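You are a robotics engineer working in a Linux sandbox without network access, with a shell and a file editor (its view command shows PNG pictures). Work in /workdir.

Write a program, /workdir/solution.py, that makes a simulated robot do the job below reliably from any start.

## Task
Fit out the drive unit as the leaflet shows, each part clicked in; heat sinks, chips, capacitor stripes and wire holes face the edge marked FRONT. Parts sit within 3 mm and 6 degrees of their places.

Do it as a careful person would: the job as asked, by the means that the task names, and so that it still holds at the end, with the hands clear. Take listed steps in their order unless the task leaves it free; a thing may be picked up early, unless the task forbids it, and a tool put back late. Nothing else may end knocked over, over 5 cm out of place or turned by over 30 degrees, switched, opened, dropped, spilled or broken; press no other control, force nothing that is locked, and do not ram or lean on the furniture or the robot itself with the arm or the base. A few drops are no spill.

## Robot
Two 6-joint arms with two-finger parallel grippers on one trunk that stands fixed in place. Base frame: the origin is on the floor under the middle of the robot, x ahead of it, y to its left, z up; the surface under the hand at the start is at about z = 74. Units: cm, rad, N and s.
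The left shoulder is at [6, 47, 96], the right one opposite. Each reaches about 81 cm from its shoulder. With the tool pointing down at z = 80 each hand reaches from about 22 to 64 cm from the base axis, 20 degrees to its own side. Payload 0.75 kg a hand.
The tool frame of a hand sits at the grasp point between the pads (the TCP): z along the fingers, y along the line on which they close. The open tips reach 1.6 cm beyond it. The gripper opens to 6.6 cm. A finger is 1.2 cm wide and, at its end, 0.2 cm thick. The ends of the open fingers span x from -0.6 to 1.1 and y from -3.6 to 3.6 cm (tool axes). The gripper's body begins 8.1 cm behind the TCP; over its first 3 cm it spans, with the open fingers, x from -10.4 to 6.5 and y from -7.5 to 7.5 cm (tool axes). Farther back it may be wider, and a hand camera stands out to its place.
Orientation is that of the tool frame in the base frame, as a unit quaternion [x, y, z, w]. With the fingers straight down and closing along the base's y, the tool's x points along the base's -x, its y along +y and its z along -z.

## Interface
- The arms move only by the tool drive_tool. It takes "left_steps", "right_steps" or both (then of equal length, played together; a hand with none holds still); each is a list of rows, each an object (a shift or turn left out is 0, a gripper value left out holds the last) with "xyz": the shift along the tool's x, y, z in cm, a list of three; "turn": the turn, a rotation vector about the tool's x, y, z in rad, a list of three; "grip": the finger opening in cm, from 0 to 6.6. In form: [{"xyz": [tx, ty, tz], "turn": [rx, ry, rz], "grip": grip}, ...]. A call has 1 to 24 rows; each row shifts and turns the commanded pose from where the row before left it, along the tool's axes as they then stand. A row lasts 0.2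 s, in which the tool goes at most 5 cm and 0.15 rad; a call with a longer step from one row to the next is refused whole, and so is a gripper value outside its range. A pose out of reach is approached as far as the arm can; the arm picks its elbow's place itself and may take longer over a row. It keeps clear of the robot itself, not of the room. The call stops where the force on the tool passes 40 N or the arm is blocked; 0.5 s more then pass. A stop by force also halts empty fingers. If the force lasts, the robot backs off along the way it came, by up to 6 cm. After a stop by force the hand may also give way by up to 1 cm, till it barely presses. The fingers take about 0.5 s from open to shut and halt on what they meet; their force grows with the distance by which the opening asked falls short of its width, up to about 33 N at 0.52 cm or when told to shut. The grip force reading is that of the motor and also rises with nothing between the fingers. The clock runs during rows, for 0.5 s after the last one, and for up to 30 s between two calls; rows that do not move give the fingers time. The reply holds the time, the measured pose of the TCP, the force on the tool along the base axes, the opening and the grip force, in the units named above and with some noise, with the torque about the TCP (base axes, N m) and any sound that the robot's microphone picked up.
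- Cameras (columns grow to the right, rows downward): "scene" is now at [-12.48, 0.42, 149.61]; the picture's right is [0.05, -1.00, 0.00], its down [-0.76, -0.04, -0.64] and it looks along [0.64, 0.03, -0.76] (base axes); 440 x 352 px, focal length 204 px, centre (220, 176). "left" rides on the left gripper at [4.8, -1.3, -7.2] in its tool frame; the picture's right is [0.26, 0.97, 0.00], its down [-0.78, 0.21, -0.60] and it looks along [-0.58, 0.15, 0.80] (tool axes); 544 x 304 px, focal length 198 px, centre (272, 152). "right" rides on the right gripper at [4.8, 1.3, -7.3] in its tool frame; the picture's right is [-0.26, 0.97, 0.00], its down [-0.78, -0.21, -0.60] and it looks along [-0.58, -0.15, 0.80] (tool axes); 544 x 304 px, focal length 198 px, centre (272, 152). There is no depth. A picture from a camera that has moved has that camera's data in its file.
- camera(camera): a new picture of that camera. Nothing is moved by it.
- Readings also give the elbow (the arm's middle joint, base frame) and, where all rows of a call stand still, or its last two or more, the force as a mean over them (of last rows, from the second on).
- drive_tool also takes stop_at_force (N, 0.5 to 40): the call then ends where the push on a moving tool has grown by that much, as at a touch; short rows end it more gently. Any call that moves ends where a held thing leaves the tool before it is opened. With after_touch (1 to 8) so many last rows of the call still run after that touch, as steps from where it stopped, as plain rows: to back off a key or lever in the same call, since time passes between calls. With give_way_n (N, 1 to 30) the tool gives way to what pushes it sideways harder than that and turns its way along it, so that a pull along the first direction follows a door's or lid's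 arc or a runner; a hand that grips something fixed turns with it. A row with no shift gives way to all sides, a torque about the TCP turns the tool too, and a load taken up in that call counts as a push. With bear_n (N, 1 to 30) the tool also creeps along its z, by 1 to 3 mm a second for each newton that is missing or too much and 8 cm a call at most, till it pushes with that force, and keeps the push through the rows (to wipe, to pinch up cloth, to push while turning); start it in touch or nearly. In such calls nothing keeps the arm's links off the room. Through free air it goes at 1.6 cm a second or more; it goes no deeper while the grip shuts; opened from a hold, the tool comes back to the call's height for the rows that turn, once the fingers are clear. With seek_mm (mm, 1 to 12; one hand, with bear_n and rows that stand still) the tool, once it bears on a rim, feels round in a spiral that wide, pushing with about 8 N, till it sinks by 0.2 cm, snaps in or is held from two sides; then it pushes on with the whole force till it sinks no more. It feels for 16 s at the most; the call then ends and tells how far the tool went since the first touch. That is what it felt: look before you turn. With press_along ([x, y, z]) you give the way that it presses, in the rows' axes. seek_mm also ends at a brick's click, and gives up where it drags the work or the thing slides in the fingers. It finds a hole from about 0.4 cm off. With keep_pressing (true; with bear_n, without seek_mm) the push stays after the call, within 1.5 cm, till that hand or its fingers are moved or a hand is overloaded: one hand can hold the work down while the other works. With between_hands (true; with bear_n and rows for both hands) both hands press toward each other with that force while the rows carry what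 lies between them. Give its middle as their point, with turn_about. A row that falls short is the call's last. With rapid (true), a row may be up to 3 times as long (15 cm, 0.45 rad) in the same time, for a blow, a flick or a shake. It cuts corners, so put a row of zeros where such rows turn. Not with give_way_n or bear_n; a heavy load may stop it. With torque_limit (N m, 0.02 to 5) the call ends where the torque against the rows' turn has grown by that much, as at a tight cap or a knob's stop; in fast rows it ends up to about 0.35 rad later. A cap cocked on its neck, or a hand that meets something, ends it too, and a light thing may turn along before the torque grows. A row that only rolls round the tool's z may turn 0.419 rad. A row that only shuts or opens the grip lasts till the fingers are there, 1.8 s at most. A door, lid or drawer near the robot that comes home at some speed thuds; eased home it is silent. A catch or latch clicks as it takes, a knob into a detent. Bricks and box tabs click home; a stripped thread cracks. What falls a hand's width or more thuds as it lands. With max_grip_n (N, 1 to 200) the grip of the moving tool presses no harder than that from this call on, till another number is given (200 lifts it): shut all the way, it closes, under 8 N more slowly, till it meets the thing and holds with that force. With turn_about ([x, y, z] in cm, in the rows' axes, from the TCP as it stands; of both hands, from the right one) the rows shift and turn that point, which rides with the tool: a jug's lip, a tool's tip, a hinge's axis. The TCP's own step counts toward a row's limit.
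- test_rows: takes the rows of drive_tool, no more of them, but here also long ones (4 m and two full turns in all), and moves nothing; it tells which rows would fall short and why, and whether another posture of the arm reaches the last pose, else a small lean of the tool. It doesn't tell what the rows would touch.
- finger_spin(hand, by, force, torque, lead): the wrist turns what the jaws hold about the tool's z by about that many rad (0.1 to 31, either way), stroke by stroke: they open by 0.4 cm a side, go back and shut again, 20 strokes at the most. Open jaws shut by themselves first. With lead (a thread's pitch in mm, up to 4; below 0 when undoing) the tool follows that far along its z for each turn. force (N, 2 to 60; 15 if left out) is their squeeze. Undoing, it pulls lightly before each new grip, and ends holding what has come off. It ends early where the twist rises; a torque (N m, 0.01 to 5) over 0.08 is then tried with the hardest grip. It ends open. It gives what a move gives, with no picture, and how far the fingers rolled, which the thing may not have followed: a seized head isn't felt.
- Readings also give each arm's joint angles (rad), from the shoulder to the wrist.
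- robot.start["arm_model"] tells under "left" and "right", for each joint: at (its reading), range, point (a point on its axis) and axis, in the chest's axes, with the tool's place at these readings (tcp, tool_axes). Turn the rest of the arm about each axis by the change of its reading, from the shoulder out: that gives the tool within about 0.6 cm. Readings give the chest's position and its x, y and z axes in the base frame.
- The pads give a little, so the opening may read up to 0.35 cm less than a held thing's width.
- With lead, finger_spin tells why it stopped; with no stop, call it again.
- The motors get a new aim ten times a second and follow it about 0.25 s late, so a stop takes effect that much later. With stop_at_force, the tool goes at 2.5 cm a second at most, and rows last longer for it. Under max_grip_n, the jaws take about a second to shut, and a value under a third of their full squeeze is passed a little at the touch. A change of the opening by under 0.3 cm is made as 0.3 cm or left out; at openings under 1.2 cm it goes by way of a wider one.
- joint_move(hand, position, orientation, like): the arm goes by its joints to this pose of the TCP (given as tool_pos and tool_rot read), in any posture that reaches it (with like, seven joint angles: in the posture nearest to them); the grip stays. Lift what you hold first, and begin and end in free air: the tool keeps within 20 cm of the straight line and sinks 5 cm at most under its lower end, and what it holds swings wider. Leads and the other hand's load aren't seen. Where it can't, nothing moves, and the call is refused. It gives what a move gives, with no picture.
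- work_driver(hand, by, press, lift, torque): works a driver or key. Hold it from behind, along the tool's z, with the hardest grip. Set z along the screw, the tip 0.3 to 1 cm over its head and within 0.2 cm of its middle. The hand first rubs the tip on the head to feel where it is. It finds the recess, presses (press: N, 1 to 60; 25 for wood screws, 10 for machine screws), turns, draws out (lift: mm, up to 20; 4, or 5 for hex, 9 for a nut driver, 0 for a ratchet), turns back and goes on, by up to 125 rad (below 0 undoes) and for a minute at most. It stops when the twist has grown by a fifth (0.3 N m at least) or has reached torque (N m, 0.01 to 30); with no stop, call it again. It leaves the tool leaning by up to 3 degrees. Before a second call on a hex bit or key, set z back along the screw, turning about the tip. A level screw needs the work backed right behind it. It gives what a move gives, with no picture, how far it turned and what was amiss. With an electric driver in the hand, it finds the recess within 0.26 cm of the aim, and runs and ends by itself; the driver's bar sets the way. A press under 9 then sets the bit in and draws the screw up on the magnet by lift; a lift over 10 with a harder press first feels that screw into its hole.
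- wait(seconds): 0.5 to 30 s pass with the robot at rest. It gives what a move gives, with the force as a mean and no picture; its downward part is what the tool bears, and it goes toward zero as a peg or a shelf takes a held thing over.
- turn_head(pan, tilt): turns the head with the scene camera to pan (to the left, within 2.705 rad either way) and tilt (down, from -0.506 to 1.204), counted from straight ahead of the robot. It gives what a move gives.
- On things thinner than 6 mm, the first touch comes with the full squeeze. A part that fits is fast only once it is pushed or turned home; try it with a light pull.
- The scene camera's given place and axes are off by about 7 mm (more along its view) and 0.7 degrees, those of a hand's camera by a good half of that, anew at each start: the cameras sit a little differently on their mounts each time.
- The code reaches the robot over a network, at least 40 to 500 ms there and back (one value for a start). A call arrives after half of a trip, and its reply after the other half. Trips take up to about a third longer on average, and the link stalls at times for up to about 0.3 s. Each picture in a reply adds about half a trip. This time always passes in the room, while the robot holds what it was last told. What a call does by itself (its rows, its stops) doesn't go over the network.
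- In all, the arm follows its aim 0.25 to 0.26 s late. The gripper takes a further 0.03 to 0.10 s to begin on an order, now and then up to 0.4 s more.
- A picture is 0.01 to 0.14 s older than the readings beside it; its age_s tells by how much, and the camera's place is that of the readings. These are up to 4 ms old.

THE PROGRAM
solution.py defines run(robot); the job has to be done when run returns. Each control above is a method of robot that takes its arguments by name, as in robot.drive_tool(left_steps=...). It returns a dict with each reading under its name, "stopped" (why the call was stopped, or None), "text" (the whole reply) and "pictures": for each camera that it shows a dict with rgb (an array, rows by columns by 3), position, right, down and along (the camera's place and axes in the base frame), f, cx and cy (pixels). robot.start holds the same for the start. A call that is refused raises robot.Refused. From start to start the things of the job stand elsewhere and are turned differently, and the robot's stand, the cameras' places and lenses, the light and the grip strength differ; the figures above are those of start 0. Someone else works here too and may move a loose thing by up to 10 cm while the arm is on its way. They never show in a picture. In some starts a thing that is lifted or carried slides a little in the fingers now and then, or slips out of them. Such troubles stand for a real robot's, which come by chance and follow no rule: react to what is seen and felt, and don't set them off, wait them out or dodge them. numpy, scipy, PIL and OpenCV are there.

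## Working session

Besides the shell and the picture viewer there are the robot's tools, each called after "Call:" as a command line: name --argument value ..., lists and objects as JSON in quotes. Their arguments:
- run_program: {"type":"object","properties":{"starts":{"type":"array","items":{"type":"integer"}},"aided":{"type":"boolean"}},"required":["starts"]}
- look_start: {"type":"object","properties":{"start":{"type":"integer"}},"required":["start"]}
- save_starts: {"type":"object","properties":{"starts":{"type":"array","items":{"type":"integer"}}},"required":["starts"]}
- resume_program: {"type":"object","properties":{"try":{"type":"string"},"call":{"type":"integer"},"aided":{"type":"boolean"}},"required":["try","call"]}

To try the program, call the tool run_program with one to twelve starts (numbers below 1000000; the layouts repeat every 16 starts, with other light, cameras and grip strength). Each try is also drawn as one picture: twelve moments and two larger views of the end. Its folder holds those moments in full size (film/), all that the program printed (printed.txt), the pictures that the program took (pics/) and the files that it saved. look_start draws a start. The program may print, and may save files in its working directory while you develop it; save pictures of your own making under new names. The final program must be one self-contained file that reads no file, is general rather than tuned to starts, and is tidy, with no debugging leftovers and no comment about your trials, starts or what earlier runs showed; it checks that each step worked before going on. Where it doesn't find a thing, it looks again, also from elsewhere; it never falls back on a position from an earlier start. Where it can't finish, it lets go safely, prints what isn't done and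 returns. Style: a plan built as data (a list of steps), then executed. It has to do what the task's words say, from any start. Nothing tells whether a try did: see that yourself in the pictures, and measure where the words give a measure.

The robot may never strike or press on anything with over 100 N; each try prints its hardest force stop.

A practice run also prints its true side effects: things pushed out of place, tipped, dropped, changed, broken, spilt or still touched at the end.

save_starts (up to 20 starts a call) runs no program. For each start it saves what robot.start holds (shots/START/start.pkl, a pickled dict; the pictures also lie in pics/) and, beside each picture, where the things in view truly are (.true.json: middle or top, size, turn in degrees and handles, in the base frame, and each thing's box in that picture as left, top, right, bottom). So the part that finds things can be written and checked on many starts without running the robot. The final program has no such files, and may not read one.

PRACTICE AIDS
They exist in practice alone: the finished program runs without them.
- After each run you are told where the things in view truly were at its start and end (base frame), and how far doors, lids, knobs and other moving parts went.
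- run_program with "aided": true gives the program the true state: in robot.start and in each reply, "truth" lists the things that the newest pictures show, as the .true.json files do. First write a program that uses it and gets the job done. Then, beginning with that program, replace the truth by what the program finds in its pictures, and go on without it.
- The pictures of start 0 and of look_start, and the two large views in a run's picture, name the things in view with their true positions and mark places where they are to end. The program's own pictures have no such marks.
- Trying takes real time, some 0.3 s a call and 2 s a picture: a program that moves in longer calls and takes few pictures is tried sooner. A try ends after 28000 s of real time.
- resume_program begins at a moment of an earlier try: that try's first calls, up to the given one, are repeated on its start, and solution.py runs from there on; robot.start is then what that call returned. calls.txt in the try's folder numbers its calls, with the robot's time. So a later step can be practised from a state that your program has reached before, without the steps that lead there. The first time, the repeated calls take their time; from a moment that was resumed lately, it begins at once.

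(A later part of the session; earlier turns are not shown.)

```bash
cd /workdir && cat src/a_geom.py src/b_shapes.py src/b_things.py
```

```text
"""Fits out the drive unit: finds each part, brings it to its socket and clicks it in."""
import itertools
from collections import Counter, namedtuple
from contextlib import suppress
from copy import copy
from functools import cached_property, lru_cache

import cv2
import numpy as np
from scipy import sparse
from scipy.spatial.distance import cdist
from scipy.spatial.transform import Rotation

cv2.setNumThreads(1)

# ---------------------------------------------------------------- geometry (cm, rad; poses are 4 x 4)

X, Y, Z = np.eye(3)
DEG = np.pi / 180
norm = np.linalg.norm


def rot_x(a):
    c, s = np.cos(a), np.sin(a)
    return np.array([[1, 0, 0], [0, c, -s], [0, s, c]])


def rot_y(a):
    c, s = np.cos(a), np.sin(a)
    return np.array([[c, 0, s], [0, 1, 0], [-s, 0, c]])


def rot_z(a):
    c, s = np.cos(a), np.sin(a)
    return np.array([[c, -s, 0], [s, c, 0], [0, 0, 1]])


def rot_of(vector):
    return cv2.Rodrigues(np.asarray(vector, float))[0]


def vector_of(rot):
    return Rotation.from_matrix(rot).as_rotvec()


def pose_of(place=(0, 0, 0), rot=None):
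    pose = np.eye(4)
    pose[:3, 3] = place
    if rot is not None:
        pose[:3, :3] = rot
    return pose


def inverse(pose):
    return pose_of(-pose[:3, 3] @ pose[:3, :3], pose[:3, :3].T)


def carry(pose, points):
    return np.asarray(points) @ pose[:3, :3].T + pose[:3, 3]


def shifted(pose, shift):
    return pose_of(pose[:3, 3] + shift, pose[:3, :3])


def level(pose):
    """The nearest pose that stands flat on the table."""
    return pose_of((*pose[:2, 3], TABLE), rot_z(np.arctan2(pose[1, 0], pose[0, 0])))


def stepped(pose, step):
    """The pose after a shift and a turn along its own axes."""
    return pose @ pose_of(step[:3], rot_of(step[3:]))


def step_between(start, end):
    rel = inverse(start) @ end
    return np.r_[rel[:3, 3], vector_of(rel[:3, :3])]


def apart(a, b):
    """Distance and angle between two poses."""
    step = step_between(a, b)
    return norm(step[:3]), norm(step[3:])


def cross_matrix(v):
    return np.array([[0, -v[2], v[1]], [v[2], 0, -v[0]], [-v[1], v[0], 0]])


def adjoint(pose):
    """Turns a small step along the axes of a pose into one along the axes of its parent frame."""
    out = np.zeros((6, 6))
    out[:3, :3] = out[3:, 3:] = pose[:3, :3]
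    out[:3, 3:] = cross_matrix(pose[:3, 3]) @ pose[:3, :3]
    return out


def belief(rot, shift, turn):
    """Information matrix of a pose with spreads given along the axes of its parent frame."""
    both = adjoint(pose_of(rot=rot))
    return both.T @ np.diag(np.r_[shift * np.ones(3), turn * np.ones(3)] ** -2.0) @ both


# ---------------------------------------------------------------- what the things look like

PAINT = dict(
    mat=(94, 118, 127), pcb=(60, 104, 62), black=(58, 59, 56), white=(200, 198, 182), gold=(190, 160, 75),
    steel=(170, 172, 153), leaf=(58, 112, 62), green=(78, 140, 80), orange=(200, 116, 52), red=(162, 51, 42),
    yellow=(192, 165, 42), blue=(48, 82, 138), navy=(56, 78, 116), tan=(132, 120, 82), copper=(150, 115, 48),
    hole=(20, 19, 16), sleeve=(54, 70, 76), fin=(80, 81, 76))


class Shape:
    """A surface made of painted quadrilaterals; those of one patch share a shade."""

    def __init__(self):
        self.quads, self.patch, self.paints, self.dims = [], [], [], []

    def add(self, quads, paint, dim=1.0):
        self.quads += list(quads)
        self.patch += [len(self.paints)] * len(quads)
        self.paints.append(paint)
        self.dims.append(dim)

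    def band(self, lower, upper, paint, share=1, dim=1.0):
        """The skin between two loops that run anticlockwise."""
        quads = np.stack([lower, np.roll(lower, -1, 0), np.roll(upper, -1, 0), upper], 1)
        for i in range(0, len(quads), share):
            self.add(quads[i:i + share], paint, dim)

    def cap(self, loop, paint, dim=1.0):
        last = len(loop) - 1
        self.add([loop[[i, i + 1, last - i - 1, last - i]] for i in range(len(loop) // 2 - 1)], paint, dim)

    def box(self, x, y, size, bottom, top, paint, lid=None):
        lower, upper = oblong(x, y, size, bottom), oblong(x, y, size, top)
        self.band(lower, upper, paint)
        self.cap(upper, lid or paint)
        self.cap(lower[::-1], paint)

    def well(self, outer, inner, top, paint, share=1):
        """A wall on the loop outer, round a floor whose edge is the loop inner."""
        rims = [loop * (1, 1, 0) + top * Z for loop in (outer, inner)]
        self.band(outer, rims[0], paint, share)
        self.band(rims[0], rims[1], paint, len(outer))
        self.band(rims[1], inner, paint, share, 0.85)
        self.cap(inner, paint, 0.85)

    def join(self, other, pose):
        self.quads += list(carry(pose, other.quads))
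        self.patch += list(other.patch + len(self.paints))
        self.paints += other.paints
        self.dims += other.dims

    def done(self):
        self.quads, self.patch = np.array(self.quads, float), np.array(self.patch)
        q = self.quads
        normals = np.zeros((len(self.paints), 3))
        np.add.at(normals, self.patch, np.cross(q[:, 2] - q[:, 0], q[:, 3] - q[:, 1]))
        self.normals = normals / (norm(normals, axis=1, keepdims=True) + 1e-9)
        self.colours = np.array([PAINT[p] for p in self.paints]) * np.array(self.dims)[:, None]
        self.low, self.high = q.min((0, 1)), q.max((0, 1))
        self.middle = (self.low + self.high) / 2
        self.corners = np.array(list(itertools.product(*zip(self.low, self.high))))
        return self


def oblong(x, y, size, z):
    return np.array([[-.5, -.5, 0], [.5, -.5, 0], [.5, .5, 0], [-.5, .5, 0]]) * (*size, 0) + (x, y, z)


def circle(x, y, radius, z, n=20):
    a = np.arange(n) * 2 * np.pi / n
    radius = radius * np.sqrt(2 * np.pi / n / np.sin(2 * np.pi / n))
    return np.c_[x + radius * np.cos(a), y + radius * np.sin(a), np.full(n, z)]


def front_face(x, y, width, bottom, top):
    return np.array([[-.5, 0, bottom], [.5, 0, bottom], [.5, 0, top], [-.5, 0, top]]) * (width, 0, 1) + (x, y, 0)


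def card_shape(length, paint):
    shape = Shape()
    shape.box(0, 0, (length, 0.24), 1.0, 5.2, paint)
    shape.box(0, 0, (length - 1.4, 0.24), 0, 1.0, paint)
    if paint == 'tan':
        shape.box(0, -0.245, (4.2, 0.25), 1.9, 5.0, 'fin', 'white')
        for x in np.linspace(-2.03, 2.03, 9):
            shape.box(x, -0.745, (0.16, 0.75), 1.9, 5.0, 'fin', 'white')
    else:
        shape.box(-1.25, -0.26, (2.05, 0.28), 2.25, 4.3, 'black')
        shape.box(1.5, -0.26, (1.9, 0.28), 3.3, 4.3, 'black')
    return shape.done()


def relay_shape():
    shape = Shape()
    shape.box(0, 0, (1.8, 2.8), 0.6, 3.6, 'orange')
    for x, y in itertools.product((-0.46, 0.46), (-0.92, 0.92)):
        shape.box(x, y, (0.5, 0.1), 0, 0.6, 'steel')
    return shape.done()


def capacitor_shape():
    shape = Shape()
    loops = [np.roll(circle(0, 0, radius, z, 16), 5, 0) for radius, z in ((1.23, 0), (1.23, 3.86), (1.12, 3.98), (0.98, 3.98))]
    for lower, upper, paint, share in zip(loops, loops[1:], ('sleeve', 'black', 'black'), (2, 4, 16)):
        shape.band(lower, upper, paint, share)
    shape.paints[0] = 'steel'
    shape.cap(loops[-1], 'steel')
    shape.cap(loops[0][::-1], 'black')
    shape.box(0, -0.84, (0.95, 0.7), 3.9, 4.0, 'steel', 'white')
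    return shape.done()


def choke_shape():
    shape = Shape()
    shape.box(0, 0, (2.8, 2.8), 0, 0.88, 'black')
    loops = [circle(0, 0, radius, z) for radius, z in ((1.25, 0.88), (1.25, 2.09), (0.52, 2.14))]
    shape.band(*loops[:2], 'copper', 2, 0.7)
    shape.band(*loops[1:], 'copper', 4)
    shape.cap(loops[2], 'hole')
    wire = np.array([[(x, -0.07, z), (x, 0.07, z)] for x, z in ((1.31, 0.88), (1.31, 2.15), (0.52, 2.2))])
    for lower, upper, dim in zip(wire, wire[1:], (0.4, 0.7)):
        for angles in np.split(0.046 + np.arange(24) * np.pi / 12, 8):
            shape.add([np.vstack([lower, upper[::-1]]) @ rot_z(-angle) for angle in angles], 'copper', dim)
    return shape.done()


def fuse_shape(paint):
    shape = Shape()
    shape.box(0, 0, (2.9, 0.86), 1.2, 3.3, paint)
    for x in (-0.83, 0.83):
        shape.box(x, 0, (0.85, 0.2), 0, 1.2, 'steel')
    return shape.done()


def block_shape(ways):
    shape = Shape()
    shape.box(0, 0, (0.76 * ways + 0.2, 1.8), 0, 2.58, 'green')
    for x in (np.arange(ways) - (ways - 1) / 2) * 0.76:
        shape.cap(circle(x, 0.26, 0.23, 2.6, 8), 'steel')
        shape.add([front_face(x, -0.91, 0.46, 1.3, 2.05)], 'hole')
    return shape.done()


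def tray_shape():
    shape = Shape()
    shape.box(0, 0, (21.2, 21.6), 0, 1.3, 'black')
    for side in (-1, 1):
        shape.box(11.25 * side, 0, (1.3, 21.6), 0, 0.4, 'black')
        for y in (-10.2, 10.2):
            shape.cap(circle(11.2 * side, y, 0.35, 0.55, 8), 'steel')
    return shape.done()


def leaflet_shape():
    shape = Shape()
    shape.add([[(0, 21, 0), (0, -21, 0), (13.2, -21, 26.5), (13.2, 21, 26.5)]], 'white')
    return shape.done()


def finger_loops(gap, side):
    """Sections through a finger in the tool's frame, from its tip back."""
    z = np.array([1.6, -1.0, -2.4, -3.2, -4.0, -4.6, -5.2, -5.7, -6.2, -6.8, -9.0])
    near = [0.735, 1.305, 1.604, 1.778, 1.918, 2.617, 2.746, 2.507, 1.951, 2.091, 1.082]
    far = -0.215 - 0.333 * (1.6 - z)
    inner, outer = -0.014 + 0.089 * (1.6 - z), np.minimum(0.134 + 0.403 * (1.6 - z), 2.465)
    return [oblong((a + b) / 2, side * (gap + c + d) / 2, (a - b, d - c), h)
            for a, b, c, d, h in zip(near, far, inner, outer, z)]


def finger_quads(gap):
    shape = Shape()
    for side in (1, -1):
        loops = finger_loops(gap, side)
        for upper, lower in zip(loops, loops[1:]):
            shape.band(lower, upper, 'black')
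        shape.cap(loops[0], 'black')
    return np.array(shape.quads)


# ---------------------------------------------------------------- the job

TABLE, PCB, FLOOR = 74.0, 2.4, 2.6
TIP = np.array([0.26, 0, 1.6])
TRAY, LEAFLET = tray_shape(), leaflet_shape()
Socket = namedtuple('Socket', 'outer inner top paint contacts')
Kind = namedtuple('Kind', 'sort shape paint turns socket')
Step = namedtuple('Step', 'part x y')

KINDS = {
    'power card': Kind('card', card_shape(5.4, 'tan'), 'tan', 1, Socket((4.95, 1.2), (4.32, 0.54), 3.5, 'black', 0)),
    'control card': Kind('card', card_shape(6.2, 'navy'), 'navy', 1, Socket((5.78, 1.2), (5.1, 0.54), 3.5, 'white', 0)),
    'relay': Kind('relay', relay_shape(), 'orange', 2, Socket((2.33, 3.32), (2.0, 3.0), 3.9, 'black', 0.45)),
    'capacitor': Kind('capacitor', capacitor_shape(), 'sleeve', 1, Socket((3.04, 3.04), (2.62, 2.62), 3.35, 'black', 0.62)),
    'choke': Kind('choke', choke_shape(), 'copper', 4, Socket((3.4, 3.4), (2.94, 2.94), 3.2, 'white', 0.7))}
for colour in ('blue', 'red', 'yellow'):
    KINDS[f'{colour} fuse'] = Kind('fuse', fuse_shape(colour), colour, 2, Socket((3.34, 1.14), (2.74, 0.52), 3.8, 'black', 0))
for count in (2, 3, 4, 5):
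    KINDS[f'{count}-way terminal block'] = Kind('block', block_shape(count), 'green', 1, Socket(
        (0.76 * count + 0.74, 2.34), (0.76 * count + 0.4, 2.0), 3.4, 'leaf', 0.19 * count + 0.05))

# The leaflet's steps. Places are in the board's frame: x to the right seen from FRONT, y to the back.
PLAN = [
    Step('power card', -10.0, 7.2), Step('power card', -3.4, 7.2), Step('power card', 3.2, 7.2),
    Step('control card', 10.1, 7.2),
    Step('relay', -11.0, 2.2), Step('relay', -6.2, 2.2), Step('relay', -1.4, 2.2),
    Step('capacitor', 4.5, 2.4), Step('capacitor', 10.3, 2.4),
    Step('choke', 4.5, -2.4), Step('choke', 10.3, -2.4),
    Step('blue fuse', -11.0, -2.5), Step('red fuse', -6.2, -2.5), Step('yellow fuse', -1.4, -2.5),
    Step('3-way terminal block', -10.8, -7.2), Step('5-way terminal block', -4.0, -7.2),
    Step('2-way terminal block', 2.5, -7.2), Step('4-way terminal block', 9.0, -7.2)]


def twins_of(kind):
    """The turns after which a part is the same as before."""
    return np.array([pose_of(rot=rot_z(2 * np.pi * i / kind.turns)) for i in range(kind.turns)])


def seat_of(step):
    return pose_of((step.x, step.y, FLOOR))


@lru_cache(None)
def board_shape(filled=()):
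    """The drive unit with the parts of these steps in it."""
    shape = Shape()
    loops = [oblong(0, 0, size, z) for size, z in (
        ((27.7, 19.2), 1.0), ((27.7, 19.2), PCB - 0.2), ((27.56, 19.08), PCB - 0.2), ((27.56, 19.08), PCB))]
    for lower, upper, paint in zip(loops, loops[1:], ('fin', 'steel', 'leaf')):
        shape.band(lower, upper, paint)
    shape.cap(loops[-1], 'pcb')
    for x, y in itertools.product((-13.2, 0, 13.2), (-9.0, 9.0)):
        shape.band(circle(x, y, 0.29, PCB + 0.03, 8), circle(x, y, 0.1, PCB + 0.03, 8), 'steel', 8)
    for step in PLAN:
        kind, (_, x, y) = KINDS[step.part], step
        outer, inner, top, paint, contacts = kind.socket
        if kind.sort == 'capacitor':
            shape.well(circle(x, y, outer[0] / 2, PCB), circle(x, y, inner[0] / 2, FLOOR - 0.04), top, paint, 4)
            shape.box(x, y - 1.69, (0.96, 0.79), PCB, 3.44, 'white')
        else:
            shape.well(oblong(x, y, outer, PCB), oblong(x, y, inner, FLOOR - 0.04), top, paint)
        if contacts:
            shape.add([oblong(x + side * contacts, y, (0.33, 0.83), FLOOR - 0.02) for side in (-1, 1)], 'gold')
        if step in filled:
            shape.join(kind.shape, seat_of(step))
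    return shape.done()
```

```bash
cd /workdir && cat src/c_vision.py src/d_arm.py
```

```text
# ---------------------------------------------------------------- drawing shapes and fitting them to pictures


def runs_of(counts):
    """For runs of these lengths: the run of each element and its place in that run."""
    run = np.repeat(np.arange(len(counts), dtype=np.int32), counts)
    return run, np.arange(len(run), dtype=np.int32) - np.repeat((np.cumsum(counts) - counts).astype(np.int32), counts)


def draw(quads, f, cx, cy, width, height):
    """Per pixel the nearest quadrilateral (counted from 1, 0 for none) and its inverse depth."""
    normals = np.cross(quads[:, 2] - quads[:, 0], quads[:, 3] - quads[:, 1])
    offsets = (normals * quads.mean(1)).sum(1)
    shown = np.flatnonzero((offsets < -1e-6) & (quads[..., 2].max(1) > 0.3))
    quads, planes = quads[shown], normals[shown] / offsets[shown, None]
    edges = np.cross(quads, np.roll(quads, -1, 1)) + (1e-18, 0, -1e-12)
    ahead = quads[..., 2].min(1) > 0.05
    v = f * quads[..., 1] / np.maximum(quads[..., 2], 0.05) + cy - 0.5
    first = np.where(ahead, np.ceil(v.min(1)), 0).clip(0, height).astype(int)
    last = np.where(ahead, np.ceil(v.max(1)), height).clip(0, height).astype(int)
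    face, row = runs_of(last - first)
    row = row + first[face]
    y = (row + 0.5 - cy) / f
    a, b, c = edges.T[:, :, face]
    cut = -(b * y + c) / a * f + cx - 0.5
    left = np.ceil(np.where(a < 0, cut, 0).max(0, initial=0).clip(0, width)).astype(int)
    right = np.ceil(np.where(a > 0, cut, width).min(0, initial=width).clip(0, width)).astype(int)
    counts = np.maximum(right - left, 0)
    along = runs_of(counts)[1]
    plane = planes[face] * 2.0 ** 19
    start = plane[:, 0] * (left + 0.5 - cx) / f + plane[:, 1] * y + plane[:, 2]
    near = np.repeat(start.astype('f'), counts) + np.repeat((plane[:, 0] / f).astype('f'), counts) * along.astype('f')
    packed = (near.clip(0, 2 ** 20 - 1).astype(np.int32) << 11) + np.repeat((shown[face] + 1).astype(np.int32), counts)
    canvas = np.zeros(height * width, np.int32)
    np.maximum.at(canvas, np.repeat(row * width + left, counts) + along, packed)
    canvas = canvas.reshape(height, width)
    return canvas & 2047, (canvas >> 11).astype('f') / 2 ** 19


def blur(image, sigma):
    size = 2 * int(2.5 * sigma + 0.5) + 1
    return cv2.GaussianBlur(image, (size, size), sigma)


def grow(image, by):
    return cv2.dilate(image, np.ones((2 * by + 1, 2 * by + 1), np.uint8))


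def shrink(image, by):
    height, width = image.shape[0] // by, image.shape[1] // by
    return cv2.resize(image[:height * by, :width * by], (width, height), interpolation=cv2.INTER_AREA)


def spread(image, weight):
    """Carries the colours of the weighted pixels smoothly over the whole image."""
    small = shrink(np.dstack([image * weight[..., None], weight]), 2)
    field = blur(small, 1.0) + 0.02 * blur(small, 4.0) + 1e-4 * (small.mean((0, 1)) + 1e-6)
    return cv2.resize(field[..., :3] / field[..., 3:], image.shape[1::-1])


def detail(image):
    return blur(image, 0.7) - blur(image, 2.5)


class View:
    """A picture with its camera; free is 1 where the camera's own fingers are not in the way."""

    def __init__(self, picture):
        self.rgb = np.ascontiguousarray(picture['rgb'], np.uint8)
        self.f, self.cx, self.cy = picture['f'], picture['cx'], picture['cy']
        axes = np.array([picture['right'], picture['down'], picture['along']]).T
        self.pose = pose_of(picture['position'], rot_of(vector_of(axes)))
        self.height, self.width = self.rgb.shape[:2]
        self.free = np.ones((self.height, self.width), 'f')

    def pixels(self, points):
        """Picture places of points in the camera's frame."""
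        return points[..., :2] / np.maximum(points[..., 2:], 0.3) * self.f + (self.cx, self.cy)

    def places(self, pixels, height):
        """Where the rays through picture places meet a level plane."""
        flat = (np.asarray(pixels) - (self.cx, self.cy)) / self.f
        rays = flat @ self.pose[:3, :2].T + self.pose[:3, 2]
        return self.pose[:3, 3] + rays * (height - self.pose[2, 3]) / np.minimum(rays[..., 2:], -1e-3)

    def window(self, points, scale, margin=7):
        """Left, top, right and bottom round points, in pixels that are scale times as wide."""
        uv = self.pixels(points) / scale
        size = (self.width // scale, self.height // scale)
        return np.r_[np.clip(uv.min(0) - margin, 0, size), np.clip(uv.max(0) + margin + 1, 0, size)].astype(int)

    def draw(self, quads):
        return draw(quads, self.f, self.cx, self.cy, self.width, self.height)

    def without(self, hidden):
        """This view with more of it hidden."""
        view = copy(self)
        view.free = self.free * (1 - grow(hidden.astype('f'), 1))
        return view


class Sketch:
    """A shape drawn into a window of a view, with its shades matched to what the view shows."""

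    def __init__(self, view, shape, pose, scale, window, trust=6.0):
        left, top, right, bottom = window
        width, height = right - left, bottom - top
        self.f, self.cx, self.cy = view.f / scale, view.cx / scale - left, view.cy / scale - top
        self.size = width, height
        self.fine = 3 if width * height < 16000 else 2
        part = np.s_[top * scale:bottom * scale, left * scale:right * scale]
        self.seen = shrink(view.rgb[part].astype('f'), scale)
        shares, self.near = self.shares(shape, pose)
        glossy = np.array([0] + [p == 'pcb' for p in shape.paints], 'f')
        outside, gloss = (shares @ np.c_[np.eye(len(glossy), 1, dtype='f'), glossy]).T.reshape(2, height, width)
        self.inside = 1 - outside
        self.free = 1 - grow((shrink(view.free[part], scale) < 0.99).astype('f'), 1)
        self.ground = np.zeros_like(self.seen)
        for area in (outside, gloss):
            if area.any():
                self.ground += area[..., None] * spread(self.seen, (grow(1 - area, 1) < 0.01) * self.free)
        up = shape.normals @ (view.pose[2, :3] @ pose[:3, :3])
        guess = np.vstack([np.zeros(3), shape.colours * (0.58 + 0.42 * up.clip(-0.3, 1))[:, None]]).astype('f')
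        solid = ((self.inside - gloss > 0.9) * self.free).ravel()
        gain = (solid @ self.seen.reshape(-1, 3).sum(1) + 3e3) / (solid @ (shares @ guess.sum(1)) + 3e3)
        painted = (1 - glossy)[:, None] * (np.arange(len(glossy)) > 0)[:, None]
        self.guess = guess * np.float32(np.clip(gain, 0.6, 1.5)) * painted
        self.colours = self.guess.copy()
        self.counts = (shares.T @ self.free.ravel())[:, None]
        for _ in range(3 if trust < np.inf else 0):
            miss = (self.seen - self.paint(shares)) * self.free[..., None]
            pull = shares.T @ miss.reshape(-1, 3) + trust * (self.guess - self.colours)
            self.colours += painted * pull / (self.counts + trust)
        self.drawn = self.paint(shares)
        self.drawn += (self.seen - self.drawn) * (1 - self.free[..., None])

    def shares(self, shape, pose):
        """How much of each pixel is ground and each patch; and each pixel's inverse depth."""
        (width, height), n = self.size, self.fine
        quads, patch = carry(pose, shape.quads), np.r_[0, shape.patch + 1]
        faces, near = draw(quads, self.f * n, self.cx * n, self.cy * n, width * n, height * n)
        labels = patch.astype(np.int32)[faces.reshape(height, n, width, n).transpose(0, 2, 1, 3).ravel()]
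        parts = (np.full(len(labels), 1 / n ** 2, 'f'), labels, np.arange(0, len(labels) + 1, n * n, dtype=np.int32))
        return sparse.csr_matrix(parts, shape=(width * height, len(shape.paints) + 1)), grow(near, 1)[1::n, 1::n]

    def paint(self, shares):
        return blur((shares @ self.colours).reshape(self.seen.shape) + self.ground, 0.55)

    def slopes(self, pose):
        """The telling pixels, their points on the shape and how their colours change with the pose."""
        self.model = detail(self.drawn)
        du, dv = (cv2.Sobel(self.model, -1, *d, ksize=1, scale=0.5) for d in ((1, 0), (0, 1)))
        near = grow(self.near, 1)
        near = np.where(near > 0, near, grow(near, 2))
        usable = (near > 0) & (grow(1 - self.free, 1) == 0) & (cv2.transform(du * du + dv * dv, np.ones((1, 3))) > 1.0)
        usable[:2] = usable[-2:] = usable[:, :2] = usable[:, -2:] = False
        v, u = np.nonzero(usable)
        thin = len(u) // 6000 + 1
        v, u = v[::thin], u[::thin]
        rays = np.c_[(u + 0.5 - self.cx) / self.f, (v + 0.5 - self.cy) / self.f, np.ones(len(u))]
        points = carry(inverse(pose), rays / near[v, u, None])
        flows = [(pose[i, :3] - rays[:, i, None] * pose[2, :3]) * (self.f * near[v, u, None]) for i in (0, 1)]
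        flow_u, flow_v = (np.hstack([flow, np.cross(points, flow)]).astype('f')[:, None] for flow in flows)
        return v, u, points, du[v, u, :, None] * flow_u + dv[v, u, :, None] * flow_v


class Fit:
    """The pose of a shape in a camera's frame, the information on it and how well the picture agrees (0 to 1)."""

    def __init__(self, view, shape, pose, scales, prior, expected=None):
        self.pose, self.info, self.match, self.sketch = pose, np.zeros((6, 6)), 0.0, None
        expected = pose if expected is None else expected
        for scale in scales:
            window = view.window(carry(self.pose, shape.corners), scale)
            if min(window[2:] - window[:2]) < 8:
                return
            self.sketch = Sketch(view, shape, self.pose, scale, window, 6.0 if scale == 1 else 20.0)
            self.improve(self.sketch, prior, expected)

    def improve(self, sketch, prior, expected):
        v, u, points, slopes = sketch.slopes(self.pose)
        if len(u) < 12:
            self.match = 0.0
            return
        seen, wanted, flat = detail(sketch.seen), sketch.model[v, u], slopes.reshape(-1, 6)
        plot = np.zeros(sketch.free.shape, 'f')
        plot[v, u] = 1
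        density = cv2.blur(plot, (5, 5))[v, u]
        for _ in range(5):
            p = carry(self.pose, points)
            places = p[:, :2] / p[:, 2:] * sketch.f + (sketch.cx - 0.5, sketch.cy - 0.5)
            found = cv2.remap(seen, places.astype('f')[None], None, cv2.INTER_LINEAR)[0]
            miss = found - wanted
            plot[v, u] = np.einsum('ij,ij->i', miss, miss)
            weight = 0.15 / (12 + cv2.blur(plot, (5, 5))[v, u] / density)
            weighted = flat * np.repeat(weight, 3)[:, None]
            self.info = (weighted.T @ flat).astype(float)
            pull = prior @ step_between(self.pose, expected) - weighted.T @ miss.ravel()
            self.pose = stepped(self.pose, np.linalg.solve(self.info + prior, pull))
        even = 1 / (150 + blur(cv2.transform(sketch.model ** 2, np.ones((1, 3))), 2.0)[v, u, None])
        self.match = float((even * found * wanted).sum() / np.sqrt((even * found ** 2).sum() * (even * wanted ** 2).sum() + 1e-9))

    def evidence(self):
        """How much of the picture's fine detail the shape accounts for."""
        if self.sketch is None:
            return 0.0
        seen = detail(self.sketch.seen)
        plain, rest = (np.log(40 + (d * d).sum(2)) for d in (seen, seen - self.sketch.model))
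        return float(((plain - rest) * (grow(self.sketch.inside, 3) > 0) * (1 - grow(1 - self.sketch.free, 2))).sum())


def slide(view, shape, pose, scale, reach, rolls=(0,)):
    """Turns a pose about the camera to where the shape, slid by up to reach pixels, agrees best."""
    best = (-np.inf, pose)
    pad = int(reach / scale) + 1
    for roll in rolls:
        middle = carry(pose, (shape.low + shape.high) / 2)
        rolled = pose_of(rot=rot_of(middle / norm(middle) * roll)) @ pose
        window = view.window(carry(rolled, shape.corners), scale, pad + 3)
        if min(window[2:] - window[:2]) < 8:
            continue
        sketch = Sketch(view, shape, rolled, scale, window, np.inf)
        free = 1 - grow(1 - sketch.free, 1)
        v, u = np.nonzero(sketch.inside * free)
        if len(u) < 5:
            continue
        seen, drawn = (d * (free / np.sqrt(blur((d * d).sum(2), 2.0) + 100))[..., None]
                       for d in (detail(sketch.seen), detail(sketch.drawn)))
        drawn *= grow(sketch.inside, 2)[..., None]
        scores = cv2.matchTemplate(np.pad(seen, ((pad, pad), (pad, pad), (0, 0))), drawn, cv2.TM_CCORR)
        scores /= (drawn ** 2).sum() + 1e-6
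        _, score, _, at = cv2.minMaxLoc(scores)
        if score > best[0]:
            a = np.array([u.mean() + 0.5 - sketch.cx, v.mean() + 0.5 - sketch.cy, sketch.f])
            b = a + (at[0] - pad, at[1] - pad, 0)
            best = (score, pose_of(rot=rot_of(np.cross(a, b) / norm(a) / norm(b))) @ rolled)
    return best


# ---------------------------------------------------------------- the arms

UPPER_ARM, FOREARM, HAND = 30.594, 30.0, 20.0
OPEN = 6.6
DOWN = np.diag([-1.0, 1.0, -1.0])
# Waist, upper arm from the vertical, elbow bend, forearm roll, wrist pitch, wrist spin.
LOWEST = np.array([-2.0, -0.9, 0.36, -2.85, 0.25, -2.88])
HIGHEST = np.array([2.0, 1.385, 2.8, 2.85, 2.06, 2.88])
# How far each joint trails its command.
PLAY = np.array([0.0021, 0.016, 0.0065, 0.0025, 0.0025, 0.002])
# In N cm for each rad.
STIFFNESS = np.array([150, 275, 320, 130, 140, 50]) * 100.0
# Spreads of an arm's errors: six joint zeros, the place of its base, the seat of its gripper.
ARM_SPREADS = np.r_[0.012, 0.012, 0.015, 0.05, 0.05, 0.05, 0.6, 0.6, 0.6, 0.15, 0.1, 0.15, 0.006, 0.006, 0.006]


def turns(axis, angles):
    """Rotations about the x, y or z axis (0, 1, 2) for an array of angles."""
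    i, j = (axis + 1) % 3, (axis + 2) % 3
    out = np.zeros(np.shape(angles) + (3, 3))
    out[..., axis, axis] = 1
    out[..., i, i] = out[..., j, j] = np.cos(angles)
    out[..., j, i] = np.sin(angles)
    out[..., i, j] = -out[..., j, i]
    return out


def poses_of(places, rots):
    out = np.zeros(np.broadcast_shapes(np.shape(places)[:-1], np.shape(rots)[:-2]) + (4, 4))
    out[..., :3, :3], out[..., :3, 3], out[..., 3, 3] = rots, places, 1
    return out


def slack(joints):
    """How far the joints stay within their working ranges; below 0 they are outside."""
    return np.minimum(joints - LOWEST, HIGHEST - joints).min(-1)


class Arm:
    """One arm. Poses are true ones, except aim and reading, which are as the motors count."""

    def __init__(self, name, start):
        self.name, self.side = name, 1 if name == 'left' else -1
        self.shoulder = np.array([6.0, 47.0 * self.side, 96.0])
        self.errors = np.zeros(len(ARM_SPREADS))
        self.note(start)
        self.aim, self.strain = self.reading, np.zeros(6)
        along, right = np.array([-0.577, 0.153 * self.side, 0.8023]), np.array([0.2563 * self.side, 0.9666, 0])
        self.mount = pose_of((4.82, -1.28 * self.side, -7.25), rot_of(vector_of(np.c_[right, np.cross(along, right), along])))
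        self.part = self.hold = None

    def note(self, reply):
        turn = Rotation.from_quat(reply[f'{self.name}_tool_rot'])
        self.reading = pose_of(reply[f'{self.name}_tool_pos'], turn.as_matrix())
        self.gap = reply[f'{self.name}_finger_gap']

    def links(self, joints):
        """Elbow, wrist and tool pose for joint angles."""
        waist, upper, bend, roll, pitch, spin = np.moveaxis(joints, -1, 0)
        base = turns(2, waist)
        fore = base @ turns(1, upper + bend)
        rot = fore @ turns(2, roll) @ turns(1, pitch) @ turns(2, spin)
        elbow = self.shoulder + UPPER_ARM * (base @ turns(1, upper))[..., 2]
        wrist = elbow + FOREARM * fore[..., 2]
        return elbow, wrist, poses_of(wrist + HAND * rot[..., 2], rot)

    def angles(self, poses):
        """Joint angles of a faultless arm for tool poses; out of reach, the elbow is straight."""
        wrist = poses[..., :3, 3] - HAND * poses[..., :3, 2] - self.shoulder
        span = norm(wrist, axis=-1)
        waist = np.arctan2(wrist[..., 1], wrist[..., 0])
        bend = np.arccos(np.clip((span ** 2 - UPPER_ARM ** 2 - FOREARM ** 2) / (2 * UPPER_ARM * FOREARM), -1, 1))
        upper = np.arccos(wrist[..., 2] / span) - np.arctan2(FOREARM * np.sin(bend), UPPER_ARM + FOREARM * np.cos(bend))
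        rest = np.swapaxes(turns(2, waist) @ turns(1, upper + bend), -1, -2) @ poses[..., :3, :3]
        return np.stack([waist, upper, bend, np.arctan2(rest[..., 1, 2], rest[..., 0, 2]),
                         np.arccos(rest[..., 2, 2].clip(-1, 1)), np.arctan2(rest[..., 2, 1], -rest[..., 2, 0])], -1)

    def joints_for(self, poses):
        """True joint angles for true tool poses."""
        return self.angles(pose_of(-self.errors[6:9]) @ poses @ inverse(stepped(np.eye(4), self.errors[9:])))

    def counted(self, joints):
        """The pose that the motors count at true joint angles."""
        return self.links(joints - self.errors[:6])[2]

    def truly(self, reading, errors=None):
        errors = self.errors if errors is None else errors
        return stepped(shifted(self.links(self.angles(reading) + errors[:6])[2], errors[6:9]), errors[9:])

    @property
    def pose(self):
        return self.truly(self.reading)

    @property
    def joints(self):
        return self.angles(self.reading) + self.errors[:6]

    def slopes(self, point):
        """How a point of the hand moves with each joint."""
        places = self.links(self.joints + 1e-4 * np.eye(7, 6, -1))[2][:, :3] @ np.r_[point, 1]
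        return (places[1:] - places[0]).T / 1e-4

    def change_for(self, point, shift):
        """Joint changes that shift a point of the hand a little and spare the joints with much friction."""
        slopes = self.slopes(point)[:len(shift)]
        shares = slopes * (1, len(shift) - 2, 0, 0.3, 1, 0)
        return np.linalg.solve(shares @ slopes.T + 2 * np.eye(len(shift)), shift) @ shares

    def fingers(self, view, mount=None):
        quads = carry(inverse(self.mount if mount is None else mount), finger_quads(self.gap))
        return (view.draw(quads)[0] > 0).astype('f')

    def find_mount(self, views):
        """Finds where the camera sits on the gripper from the outline of the fingers in several views."""
        images = [blur(view.rgb.astype('f'), 0.6) for view in views]
        lit = [(a.max(2) > 125) | ((a.max(2) - a.min(2) > 24) & (a.max(2) > 80)) for a in images]
        dark = cv2.morphologyEx((np.mean(lit, 0) < 0.2).astype('f'), cv2.MORPH_OPEN, np.ones((3, 3)))
        weights = np.zeros((views[0].height // 2, views[0].width // 2), 'f')
        weights[:120] = shrink(grow(self.fingers(views[0]), 16), 2)[:120]
        weights[:, 70:200] *= 2.5
        prior, step = 3 / np.repeat((0.3, 0.005), 3) ** 2, np.zeros(6)
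        for sigma in (6, 6, 4, 3, 2, 2, 1.2, 1.2, 1.2):
            drawn, *others = (blur(shrink(self.fingers(views[0], stepped(self.mount, step + d)), 2), sigma).ravel()
                              for d in np.eye(7, 6, -1) * np.repeat((0.04, 0.004), 3))
            slopes = (np.array(others) - drawn) / np.repeat((0.04, 0.004), 3)[:, None]
            miss = blur(shrink(dark, 2), sigma).ravel() - drawn
            weighted = slopes * weights.ravel() / (1 + (miss / 0.3) ** 2)
            step += np.linalg.solve(weighted @ slopes.T + np.diag(prior), weighted @ miss - prior * step)
        self.mount = stepped(self.mount, step)
```

```bash
cd /workdir && cat src/e_room.py src/e_scan.py
```

```text
# ---------------------------------------------------------------- keeping clear

Box = namedtuple('Box', 'pose half')


def box_of(pose, low, high):
    low, high = np.asarray(low, float), np.asarray(high, float)
    return Box(pose @ pose_of((low + high) / 2), (high - low) / 2)


def boxes_of(kind, pose):
    low, high = kind.shape.low, kind.shape.high
    if kind.sort == 'card':
        return [box_of(pose, (low[0], -high[1], 0), high), box_of(pose, low + (0.6, 0, 1.9), high - (0.6, 0, 0.2))]
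    return [box_of(pose, low, high)]


BENCH = box_of(np.eye(4), (-50, -150, 0), (150, 150, TABLE))
STAND = box_of(np.eye(4), (-40, -70, 80), (17, 70, 84.5))
CLUTTER = box_of(np.eye(4), (-50, -150, 0), (150, 150, TABLE + 4))


def distances(box, points):
    """How far points lie outside a box; inside, below 0."""
    beyond = np.abs((points - box.pose[:3, 3]) @ box.pose[:3, :3]) - box.half
    return norm(np.maximum(beyond, 0), axis=-1) + np.minimum(beyond.max(-1), 0)


def clearance(boxes, balls, far=3.0):
    """The least gap, up to far, between the boxes and each set of balls (x, y, z, radius)."""
    flat = balls.reshape(-1, 4)
    gaps = np.full(len(flat), far)
    low, high = (np.ascontiguousarray((flat[:, :3] + sign * (flat[:, 3:] + far)).T) for sign in (-1, 1))
    for box in boxes:
        middle, extent = box.pose[:3, 3:], (np.abs(box.pose[:3, :3]) @ box.half)[:, None]
        near = np.flatnonzero(((low < middle + extent) & (high > middle - extent)).all(0))
        gaps[near] = np.minimum(gaps[near], distances(box, flat[near, :3]) - flat[near, 3])
    return gaps.reshape(balls.shape[:-1]).min(-1, initial=far)


def gap_between(balls, others):
    """The least gap between each set of balls and one other set."""
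    return (cdist(balls.reshape(-1, 4)[:, :3], others[:, :3]) - others[:, 3] - balls.reshape(-1, 4)[:, 3:]).reshape(
        balls.shape[:-2] + (-1,)).min(-1)


def placed(poses, balls):
    middles = balls[..., :3] @ np.swapaxes(poses[..., :3, :3], -1, -2) + poses[..., None, :3, 3]
    return np.concatenate([middles, np.broadcast_to(balls[..., 3:], middles.shape[:-1] + (1,))], -1)


@lru_cache(None)
def shut_hand(side):
    """Balls that cover the gripper, with a margin round its body but none at the fingertips, and how they open."""
    balls = [(x, 0, z, 3.9, 0) for x in (-8.3, -4.5) for z in (-11.2, -13.5)]
    balls += [(0, y, -10.4, 3.4, 0) for y in (-5.6, -2.8, 0, 2.8, 5.6)]
    balls += [(5.2, -1.4 * side, -8.6, 2.1, 0), (3.5, -0.8 * side, -11.5, 2.8, 0), (0, 0, -14, 4.2, 0), (0, 0, -17, 4.2, 0)]
    loops = finger_loops(0, 1)
    for loop in [loops[0] + (loops[1] - loops[0]) * t for t in (0, 0.25, 0.5, 0.75, 1, 1.3)] + loops[2:10:2]:
        points = np.vstack([loop, (loop[0] + loop[1]) / 2, (loop[2] + loop[3]) / 2])
        balls += [(x, y * finger, z, 0.05 * (1.6 - z), finger / 2) for x, y, z in points for finger in (1, -1)]
    return np.array(balls)[:, :4], np.array(balls)[:, 4:] * (0, 1, 0, 0)


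BODY, TIPS = np.s_[:13], np.s_[13:85]


def hand_balls(side, gaps, which=np.s_[:]):
    balls, opening = shut_hand(side)
    return balls[which] + np.asarray(gaps)[..., None, None] * opening[which]


def part_balls(shape):
    grid = np.array(list(itertools.product(*np.linspace(shape.low, shape.high, 3).T)))
    return np.c_[grid, np.zeros(len(grid))]


def link_balls(arm, joints):
    elbow, wrist, _ = arm.links(joints)
    middles = [arm.shoulder + (elbow - arm.shoulder) * t for t in (0.6, 0.8)]
    middles = np.stack(middles + [elbow + (wrist - elbow) * t for t in np.linspace(0, 1, 7)], -2)
    return np.concatenate([middles, np.full(middles.shape[:-1] + (1,), 5.5)], -1)


def arm_balls(arm, joints, gap):
    """Balls that cover an arm, its gripper and what it holds."""
    balls = hand_balls(arm.side, gap)
    if arm.part:
        balls = np.vstack([balls, placed(arm.hold, part_balls(arm.part.shape))])
    return np.concatenate([placed(pose_of(arm.errors[6:9]) @ arm.links(joints)[2], balls), link_balls(arm, joints)], -2)


class Part:
    """A loose part with its pose and the information on that pose."""

    def __init__(self, name, pose, info):
        self.name, self.pose, self.info = name, pose, info
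        self.kind, self.shape = KINDS[name], KINDS[name].shape
        self.score, self.rivals = 0.0, []

    @property
    def middle(self):
        return carry(self.pose, self.shape.middle)

    def turned(self, angle):
        return pose_of(self.middle, rot_z(angle)) @ pose_of(-self.middle) @ self.pose

    def like(self, other, angle, height=0.35):
        return (self.name == other.name and abs(self.middle[2] - other.middle[2]) < height
                and min(apart(pose, other.pose)[1] for pose in self.pose @ twins_of(self.kind)) < angle)


class Room:
    """What is known about the things on the bench."""

    def __init__(self):
        self.board = self.tray = None
        self.leaflet, self.parts, self.filled = [], [], ()

    def supports(self, without=None):
        """Boxes for what a part can lie on."""
        boxes = [BENCH]
        if self.tray is not None:
            boxes += [box_of(self.tray, (-x, -10.8, 0), (x, 10.8, z)) for x, z in ((10.6, 1.3), (11.9, 0.4))]
        if self.board is not None:
            boxes.append(box_of(self.board, (-13.9, -9.65, 0), (13.9, 9.65, PCB)))
            for step in PLAN:
                kind, seat = KINDS[step.part], self.board @ seat_of(step)
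                x, y = np.array(kind.socket.outer) / 2
                boxes.append(box_of(seat, (-x, -y, -0.2), (x, y, kind.socket.top - FLOOR)))
                if step in self.filled and step is not without:
                    boxes += boxes_of(kind, seat)
        return boxes

    def boxes(self, without=None):
        loose = [box for part in self.parts if part is not without for box in boxes_of(part.kind, part.pose)]
        return [STAND] + self.leaflet + self.supports(without) + loose

    def heights(self, places):
        """The height of the support at each place."""
        tops = np.full(len(places), TABLE)
        for box in self.supports():
            over = (np.abs((places - box.pose[:3, 3]) @ box.pose[:3, :2]) < box.half[:2]).all(1)
            tops = np.maximum(tops, over * (box.pose[2, 3] + box.half[2]))
        return tops

    def shape(self, without=None):
        shape = Shape()
        shape.cap(oblong(50, 0, (200, 300), TABLE), 'mat')
        shape.band(*(carry(self.board, oblong(0, 0, size, z)) for size, z in (((28.5, 20), 0), ((27.7, 19.2), 1))), 'fin')
        shape.join(board_shape(self.filled), self.board)
        if self.tray is not None:
            shape.join(TRAY, self.tray)
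        for part in self.parts:
            if part is not without:
                shape.join(part.shape, part.pose)
        return shape.done()


# ---------------------------------------------------------------- telling things by their colours

# How much darker and brighter than its paint a surface may look, as logarithms.
SHADES = dict(mat=(-0.42, 0.3), steel=(-0.7, 0.3), white=(-0.55, 0.3), fin=(-1.2, 0.5), sleeve=(-0.6, 0.12),
              hole=(-1, 0.5), tan=(-1.0, 0.2), copper=(-0.9, 0.25), black=(-0.8, 0.25), navy=(-0.7, 0.35))
FACES = [np.eye(3), rot_x(np.pi), rot_x(np.pi / 2), rot_y(np.pi / 2), rot_x(-np.pi / 2), rot_y(-np.pi / 2)]
Blob = namedtuple('Blob', 'place pixel names whole')


def tones_of(rgb):
    return np.log(np.asarray(rgb, 'f') + 12) @ np.array([[1, -0.5, 1 / 3], [-1, -0.5, 1 / 3], [0, 1, 1 / 3]], 'f')


def misfit(tones, paint):
    """How unlike a paint each pixel is, from 0 to 5."""
    u, v, light = tones_of(PAINT[paint])
    vivid, (darkest, brightest) = np.hypot(u, v), SHADES.get(paint, (-0.7, 0.2))
    axes = np.array([[u, v, 0], [-v, u, 0], [0, 0, vivid]]) / vivid / [[0.05 + 0.2 * vivid], [0.035 + 0.07 * vivid], [0.1]]
    off = np.abs(cv2.transform(tones, np.c_[axes, -axes @ (u, v, light + (darkest + brightest) / 2)]))
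    off[..., 2] = (off[..., 2] - 5 * (brightest - darkest)).clip(0)
    return np.minimum(cv2.transform(off * off, np.full((1, 3), 0.5)), 5)


def opened(mask, size):
    return cv2.morphologyEx(mask.astype(np.uint8), cv2.MORPH_OPEN, np.ones((size, size), np.uint8))


def islands(mask, least=1):
    """The pixel places of each connected area, the largest first."""
    _, labels, stats, _ = cv2.connectedComponentsWithStats(mask.astype(np.uint8))
    order = 1 + np.argsort(-stats[1:, cv2.CC_STAT_AREA])
    return [np.argwhere(labels == i)[:, ::-1] + 0.5 for i in order if stats[i, cv2.CC_STAT_AREA] >= least]


def hull_of(pixels, like):
    return cv2.fillConvexPoly(np.zeros(like.shape, np.uint8), cv2.convexHull(pixels.astype(np.int32)), 1)


def rests_of(kind):
    """The ways a part can lie."""
    if kind.sort == 'capacitor':
        return FACES[:2] + [FACES[2] @ rot_z(roll) for roll in np.arange(6) * np.pi / 3]
    return FACES[:{1: 6, 2: 4, 4: 3}[kind.turns]]


class Scan:
    """A view read against what is known of the room."""

    def __init__(self, view, room):
        self.view, self.room = view, room
        rgb = blur(view.rgb.astype('f'), 0.5)
        red, green, blue = (few := rgb[::3, ::3].reshape(-1, 3)).T
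        bluish = few[(blue > 1.15 * red) & (blue < 2 * red) & (green > 1.08 * red) & (blue > green) & (blue > 70)]
        tones = tones_of(rgb * np.float32(PAINT['mat'] / np.median(np.vstack([bluish, [PAINT['mat']] * 300]), 0)))
        self.misfits = {paint: misfit(tones, paint) for paint in PAINT}
        self.misfits['fin'] = np.min([self.misfits[mirrored] for mirrored in ('fin', 'steel', 'sleeve', 'mat')], 0)
        patches = islands(opened(self.misfits['mat'] < 1, 5), 300)
        self.mat = hull_of(np.vstack(patches + [np.zeros((0 if patches else 1, 2))]), view.free)
        self.known = self.near = self.ground = None

    def expect(self, without=None):
        """Works out how unlike the known things and the mat each pixel is."""
        view, shape = self.view, self.room.shape(without)
        faces, self.near = view.draw(carry(inverse(view.pose), shape.quads))
        paints = np.r_[0, np.array([list(PAINT).index(p) for p in shape.paints])[shape.patch]][faces]
        self.ground = np.full(faces.shape, 5, 'f')
        for i in np.flatnonzero(np.bincount(paints.ravel())):
            np.minimum(self.ground, self.misfits[list(PAINT)[i]], self.ground, where=grow(np.uint8(paints == i), 2) > 0)
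        self.known = self.mat | (paints > 0)
        for box in self.room.leaflet + [STAND]:
            outline = Shape()
            outline.box(0, 0, 2 * box.half[:2], -box.half[2], box.half[2], 'white')
            self.known &= view.draw(carry(inverse(view.pose) @ box.pose, outline.quads))[1] <= self.near
        self.ground[self.known == 0] = 1.5

    def blobs(self, afar=False):
        """The spots that nothing known accounts for."""
        view = self.view
        self.expect()
        usable = self.known * (view.free > 0)
        likest = np.min([self.misfits[paint] for paint in {kind.paint for kind in KINDS.values()} | {'black', 'steel'}], 0)
        odd = (self.ground > (3.5 if afar else likest + 2)) * usable
        edge = grow(np.pad(1 - usable[1:-1, 1:-1], 1, constant_values=1), 3)
        odd = opened(odd, 2) if afar else opened(cv2.morphologyEx(odd, cv2.MORPH_CLOSE, np.ones((3, 3))), 3)
        blobs = []
        for pixels in islands(odd, 6):
            pixel = pixels.mean(0)
            place = view.places(pixel, TABLE + 1.5)
            place = view.places(pixel, self.room.heights(place[None])[0] + 1.5)
            u, v = pixels.T.astype(int)
            each = (carry(inverse(view.pose), place)[2] / view.f) ** 2
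            areas = {name: (self.misfits[kind.paint][v, u] < 2).sum() * each for name, kind in KINDS.items()}
            names = [name for name in KINDS if areas[name] > max(0.25 * max(areas.values()), 0.2)]
            if len(u) * each > 1.2:
                blobs.append(Blob(place, pixel, names or ['capacitor'], not edge[v, u].any()))
        return blobs

    def shown(self, part):
        """Row, column and paint of the pixels at which a part is in sight."""
        view, shape, pose = self.view, part.shape, inverse(self.view.pose) @ part.pose
        left, top, right, bottom = view.window(carry(pose, shape.corners), 1, 1)
        faces, near = draw(carry(pose, shape.quads), view.f, view.cx - left, view.cy - top, right - left, bottom - top)
        v, u = np.nonzero((1.02 * near > self.near[top:bottom, left:right]) * view.free[top:bottom, left:right])
        return v + top, u + left, np.array(shape.paints)[shape.patch[faces[v, u] - 1]]

    def lacks(self, part):
        """Whether a part ought to be in plain sight and is not."""
        v, u, paints = self.shown(part)
        there = grow(opened(self.misfits[part.kind.paint] < 3, 2), 2)[v, u][paints == part.kind.paint]
        return len(there) > 250 and there.mean() < 0.2

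    def guesses(self, name, pixel):
        """Rough poses of a part near a pixel, each after its score and the name."""
        view, kind = self.view, KINDS[name]
        shape, camera = kind.shape, inverse(view.pose)
        around = circle(0, 0, 1.2, 0, 6) + view.places(pixel, TABLE + 2)
        levels = set(self.room.heights(around).round(1))
        levels |= {TABLE + 0.4} if TABLE + 1.3 in levels else set()
        size = view.f * norm(shape.high - shape.low) / max(carry(camera, around[0])[2], 6)
        scale = max(1, round(size / 26))
        reach, half = 8, int(0.7 * size / scale) + 1
        paints = sorted(set(shape.paints))
        maps = np.dstack([shrink(cv2.getRectSubPix((self.ground - self.misfits[paint]) * view.free,
                                                   (2 * scale * (half + reach),) * 2, tuple(pixel - 0.5)), scale) for paint in paints])
        windows = np.lib.stride_tricks.sliding_window_view(maps, (2 * half, 2 * half, len(paints)))
        inks = np.vstack([np.zeros(len(paints)), np.array(shape.paints)[shape.patch, None] == paints]).astype('f')
        centre = (np.array([view.cx, view.cy]) - pixel) / scale + half
        lies = [(rot_z(yaw * DEG) @ rest, floor - ((shape.quads - shape.middle) @ rest[2]).min())
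                for floor in levels for rest in rests_of(kind)
                for yaw in range(0, 360 // kind.turns if abs(rest[2, 2]) > 0.5 else 360, 15)]
        stamps = []
        for rot, height in lies:
            quads = carry(camera @ pose_of(view.places(pixel, height), rot), shape.quads - shape.middle)
            stamps.append(inks[draw(quads, view.f / scale, *centre, 2 * half, 2 * half)[0]].ravel())
        found = []
        for (rot, height), scores in zip(lies, np.array(stamps) @ windows.reshape(-1, len(stamps[0])).T):
            place = view.places(pixel + scale * (np.array(divmod(scores.argmax(), 2 * reach + 1))[::-1] - reach), height)
            score = scores.max() * scale ** 2 * (1.1 if rot[2, 2] > 0.9 else 1)
            found.append((score, name, pose_of(place - rot @ shape.middle, rot)))
        return found

    def lying(self, name, pose):
        """A part at a rough pose; it may lean where its support is uneven."""
        kind = KINDS[name]
        middle = kind.shape.middle
        uneven = np.ptp(self.room.heights(carry(pose, middle + 1.1 * (part_balls(kind.shape)[:, :3] - middle)))) > 0.1
        lean = 0.2 if uneven or kind.sort == 'card' else 0.008
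        info = belief(pose[:3, :3], (0.6, 0.6, 0.4 if uneven else 0.15), (lean, lean, 0.2))
        if kind.sort == 'card' and pose[2, 2] > 0.9:
            info = belief(np.eye(3), (0.6, 0.6, 0.15), (0.02, 0.005, 0.2))
        about = adjoint(pose_of(-middle))
        return Part(name, pose, about.T @ info @ about)

    def refine(self, part, odds=1.0, reach=0):
        """A part fitted to this view and scored."""
        view, pose = self.view, inverse(self.view.pose) @ part.pose
        near = grow(view.draw(carry(pose, part.shape.quads))[1], 3)
        clear = view.without((near > 0) & (self.near > 1.02 * near))
        start = slide(clear, part.shape, pose, 2, reach)[1] if reach else pose
        fit = Fit(clear, part.shape, start, (2, 2, 1, 1, 1), part.info, pose)
        part = Part(part.name, view.pose @ fit.pose, part.info + fit.info)
        v, u, paints = self.shown(part)
        gain = self.ground[v, u].sum() - sum(self.misfits[paint][v, u] @ (paints == paint) for paint in set(paints))
        part.match, part.gain = fit.match, gain / (len(u) + 30)
        if fit.match > 0.55 and gain > 0.9 * (len(u) + 30):
            part.score = odds * (gain + 4 * fit.evidence()) * (1.04 if part.pose[2, 2] > 0.9 else 1)
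        return part

    def recognise(self, names, pixel, earlier=None):
        """The part that lies at a pixel, with the rivals that are nearly as likely; or None."""
        rough = sorted((guess for name in names for guess in self.guesses(name, pixel)), key=lambda guess: -guess[0])
        chosen = []
        for score, name, pose in rough:
            if len(chosen) == 10 or score <= 0.75 * rough[0][0]:
                break
            part = self.lying(name, pose)
            if not any(part.like(other, 0.4) for other in chosen):
                chosen.append(part)
        found = [self.refine(part, 0.92) for part in chosen]
        for rival in earlier.rivals if earlier else ():
            info = np.linalg.inv(np.linalg.inv(rival.info) + np.diag(np.repeat((0.25, 0.8 * DEG), 3) ** 2))
            found.append(self.refine(Part(rival.name, rival.pose, info), rival.score / earlier.score, 12))
        found.sort(key=lambda part: -part.score)
        if not found or found[0].score <= 0:
            return None
        for part in found:
            if part.score > 0.92 * found[0].score and not any(part.like(other, 0.15) for other in found[0].rivals):
                found[0].rivals.append(part)
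        return found[0]

    def slab(self, shape, paints, height, turns):
        """The pose of a large, flat thing of these paints on the mat; or None."""
        view = self.view
        mask = np.uint8(np.min([self.misfits[paint] for paint in paints], 0) < 2.5) * self.mat * (view.free > 0)
        fits = []
        for pixels in islands(opened(cv2.morphologyEx(mask, cv2.MORPH_CLOSE, np.ones((7, 7))), 11), 400)[:2]:
            middle, _, angle = cv2.minAreaRect(view.places(pixels, TABLE + height)[:, :2].astype('f'))
            for quarter in range(4 // turns):
                pose = inverse(view.pose) @ pose_of((*middle, TABLE), rot_z((angle + 90 * quarter) * DEG))
                start = slide(view, shape, pose, 1, 6, (-0.08, 0, 0.08))[1]
                fits.append(Fit(view, shape, start, (1,) * 4, belief(np.eye(3), (3, 3, 0.1), (0.005, 0.005, 0.2)), pose))
        fit = max(fits, key=Fit.evidence, default=None)
        return level(view.pose @ fit.pose) if fit and fit.match > 0.5 else None

    def leaflet(self):
        """A box round the leaflet, which leans back from the mat, in a list that may be empty."""
        view = self.view
        for pixels in islands(opened(self.misfits['white'] < 1.5, 2) & self.mat, 200)[:1]:
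            lowest = [(u, pixels[pixels[:, 0] == u, 1].max() + 0.5) for u in np.unique(pixels[:, 0])]
            places = view.places(lowest, TABLE)[:, :2]
            along, through = cv2.fitLine(places.astype('f'), cv2.DIST_L1, 0, 0.01, 0.01).reshape(2, 2)
            edge = places[np.abs((places - through) @ (along[1], -along[0])) < 2]
            foot = pose_of((*(edge[0] + edge[-1]) / 2, TABLE), rot_z(-np.arctan(along[0] / along[1])))
            start = slide(view, LEAFLET, inverse(view.pose) @ foot, 1, 4)[1]
            prior = belief(np.eye(3), (2, 2, 0.05), (0.01, 0.02, 0.1))
            fit = Fit(view, LEAFLET, start, (1,) * 4, prior, inverse(view.pose) @ foot)
            foot = level(view.pose @ fit.pose) if fit.match > 0.3 else foot
            return [box_of(foot @ pose_of(rot=rot_y(0.46)), (-0.3, -21.5, 0), (20, 21.5, 30))]
        return []
```

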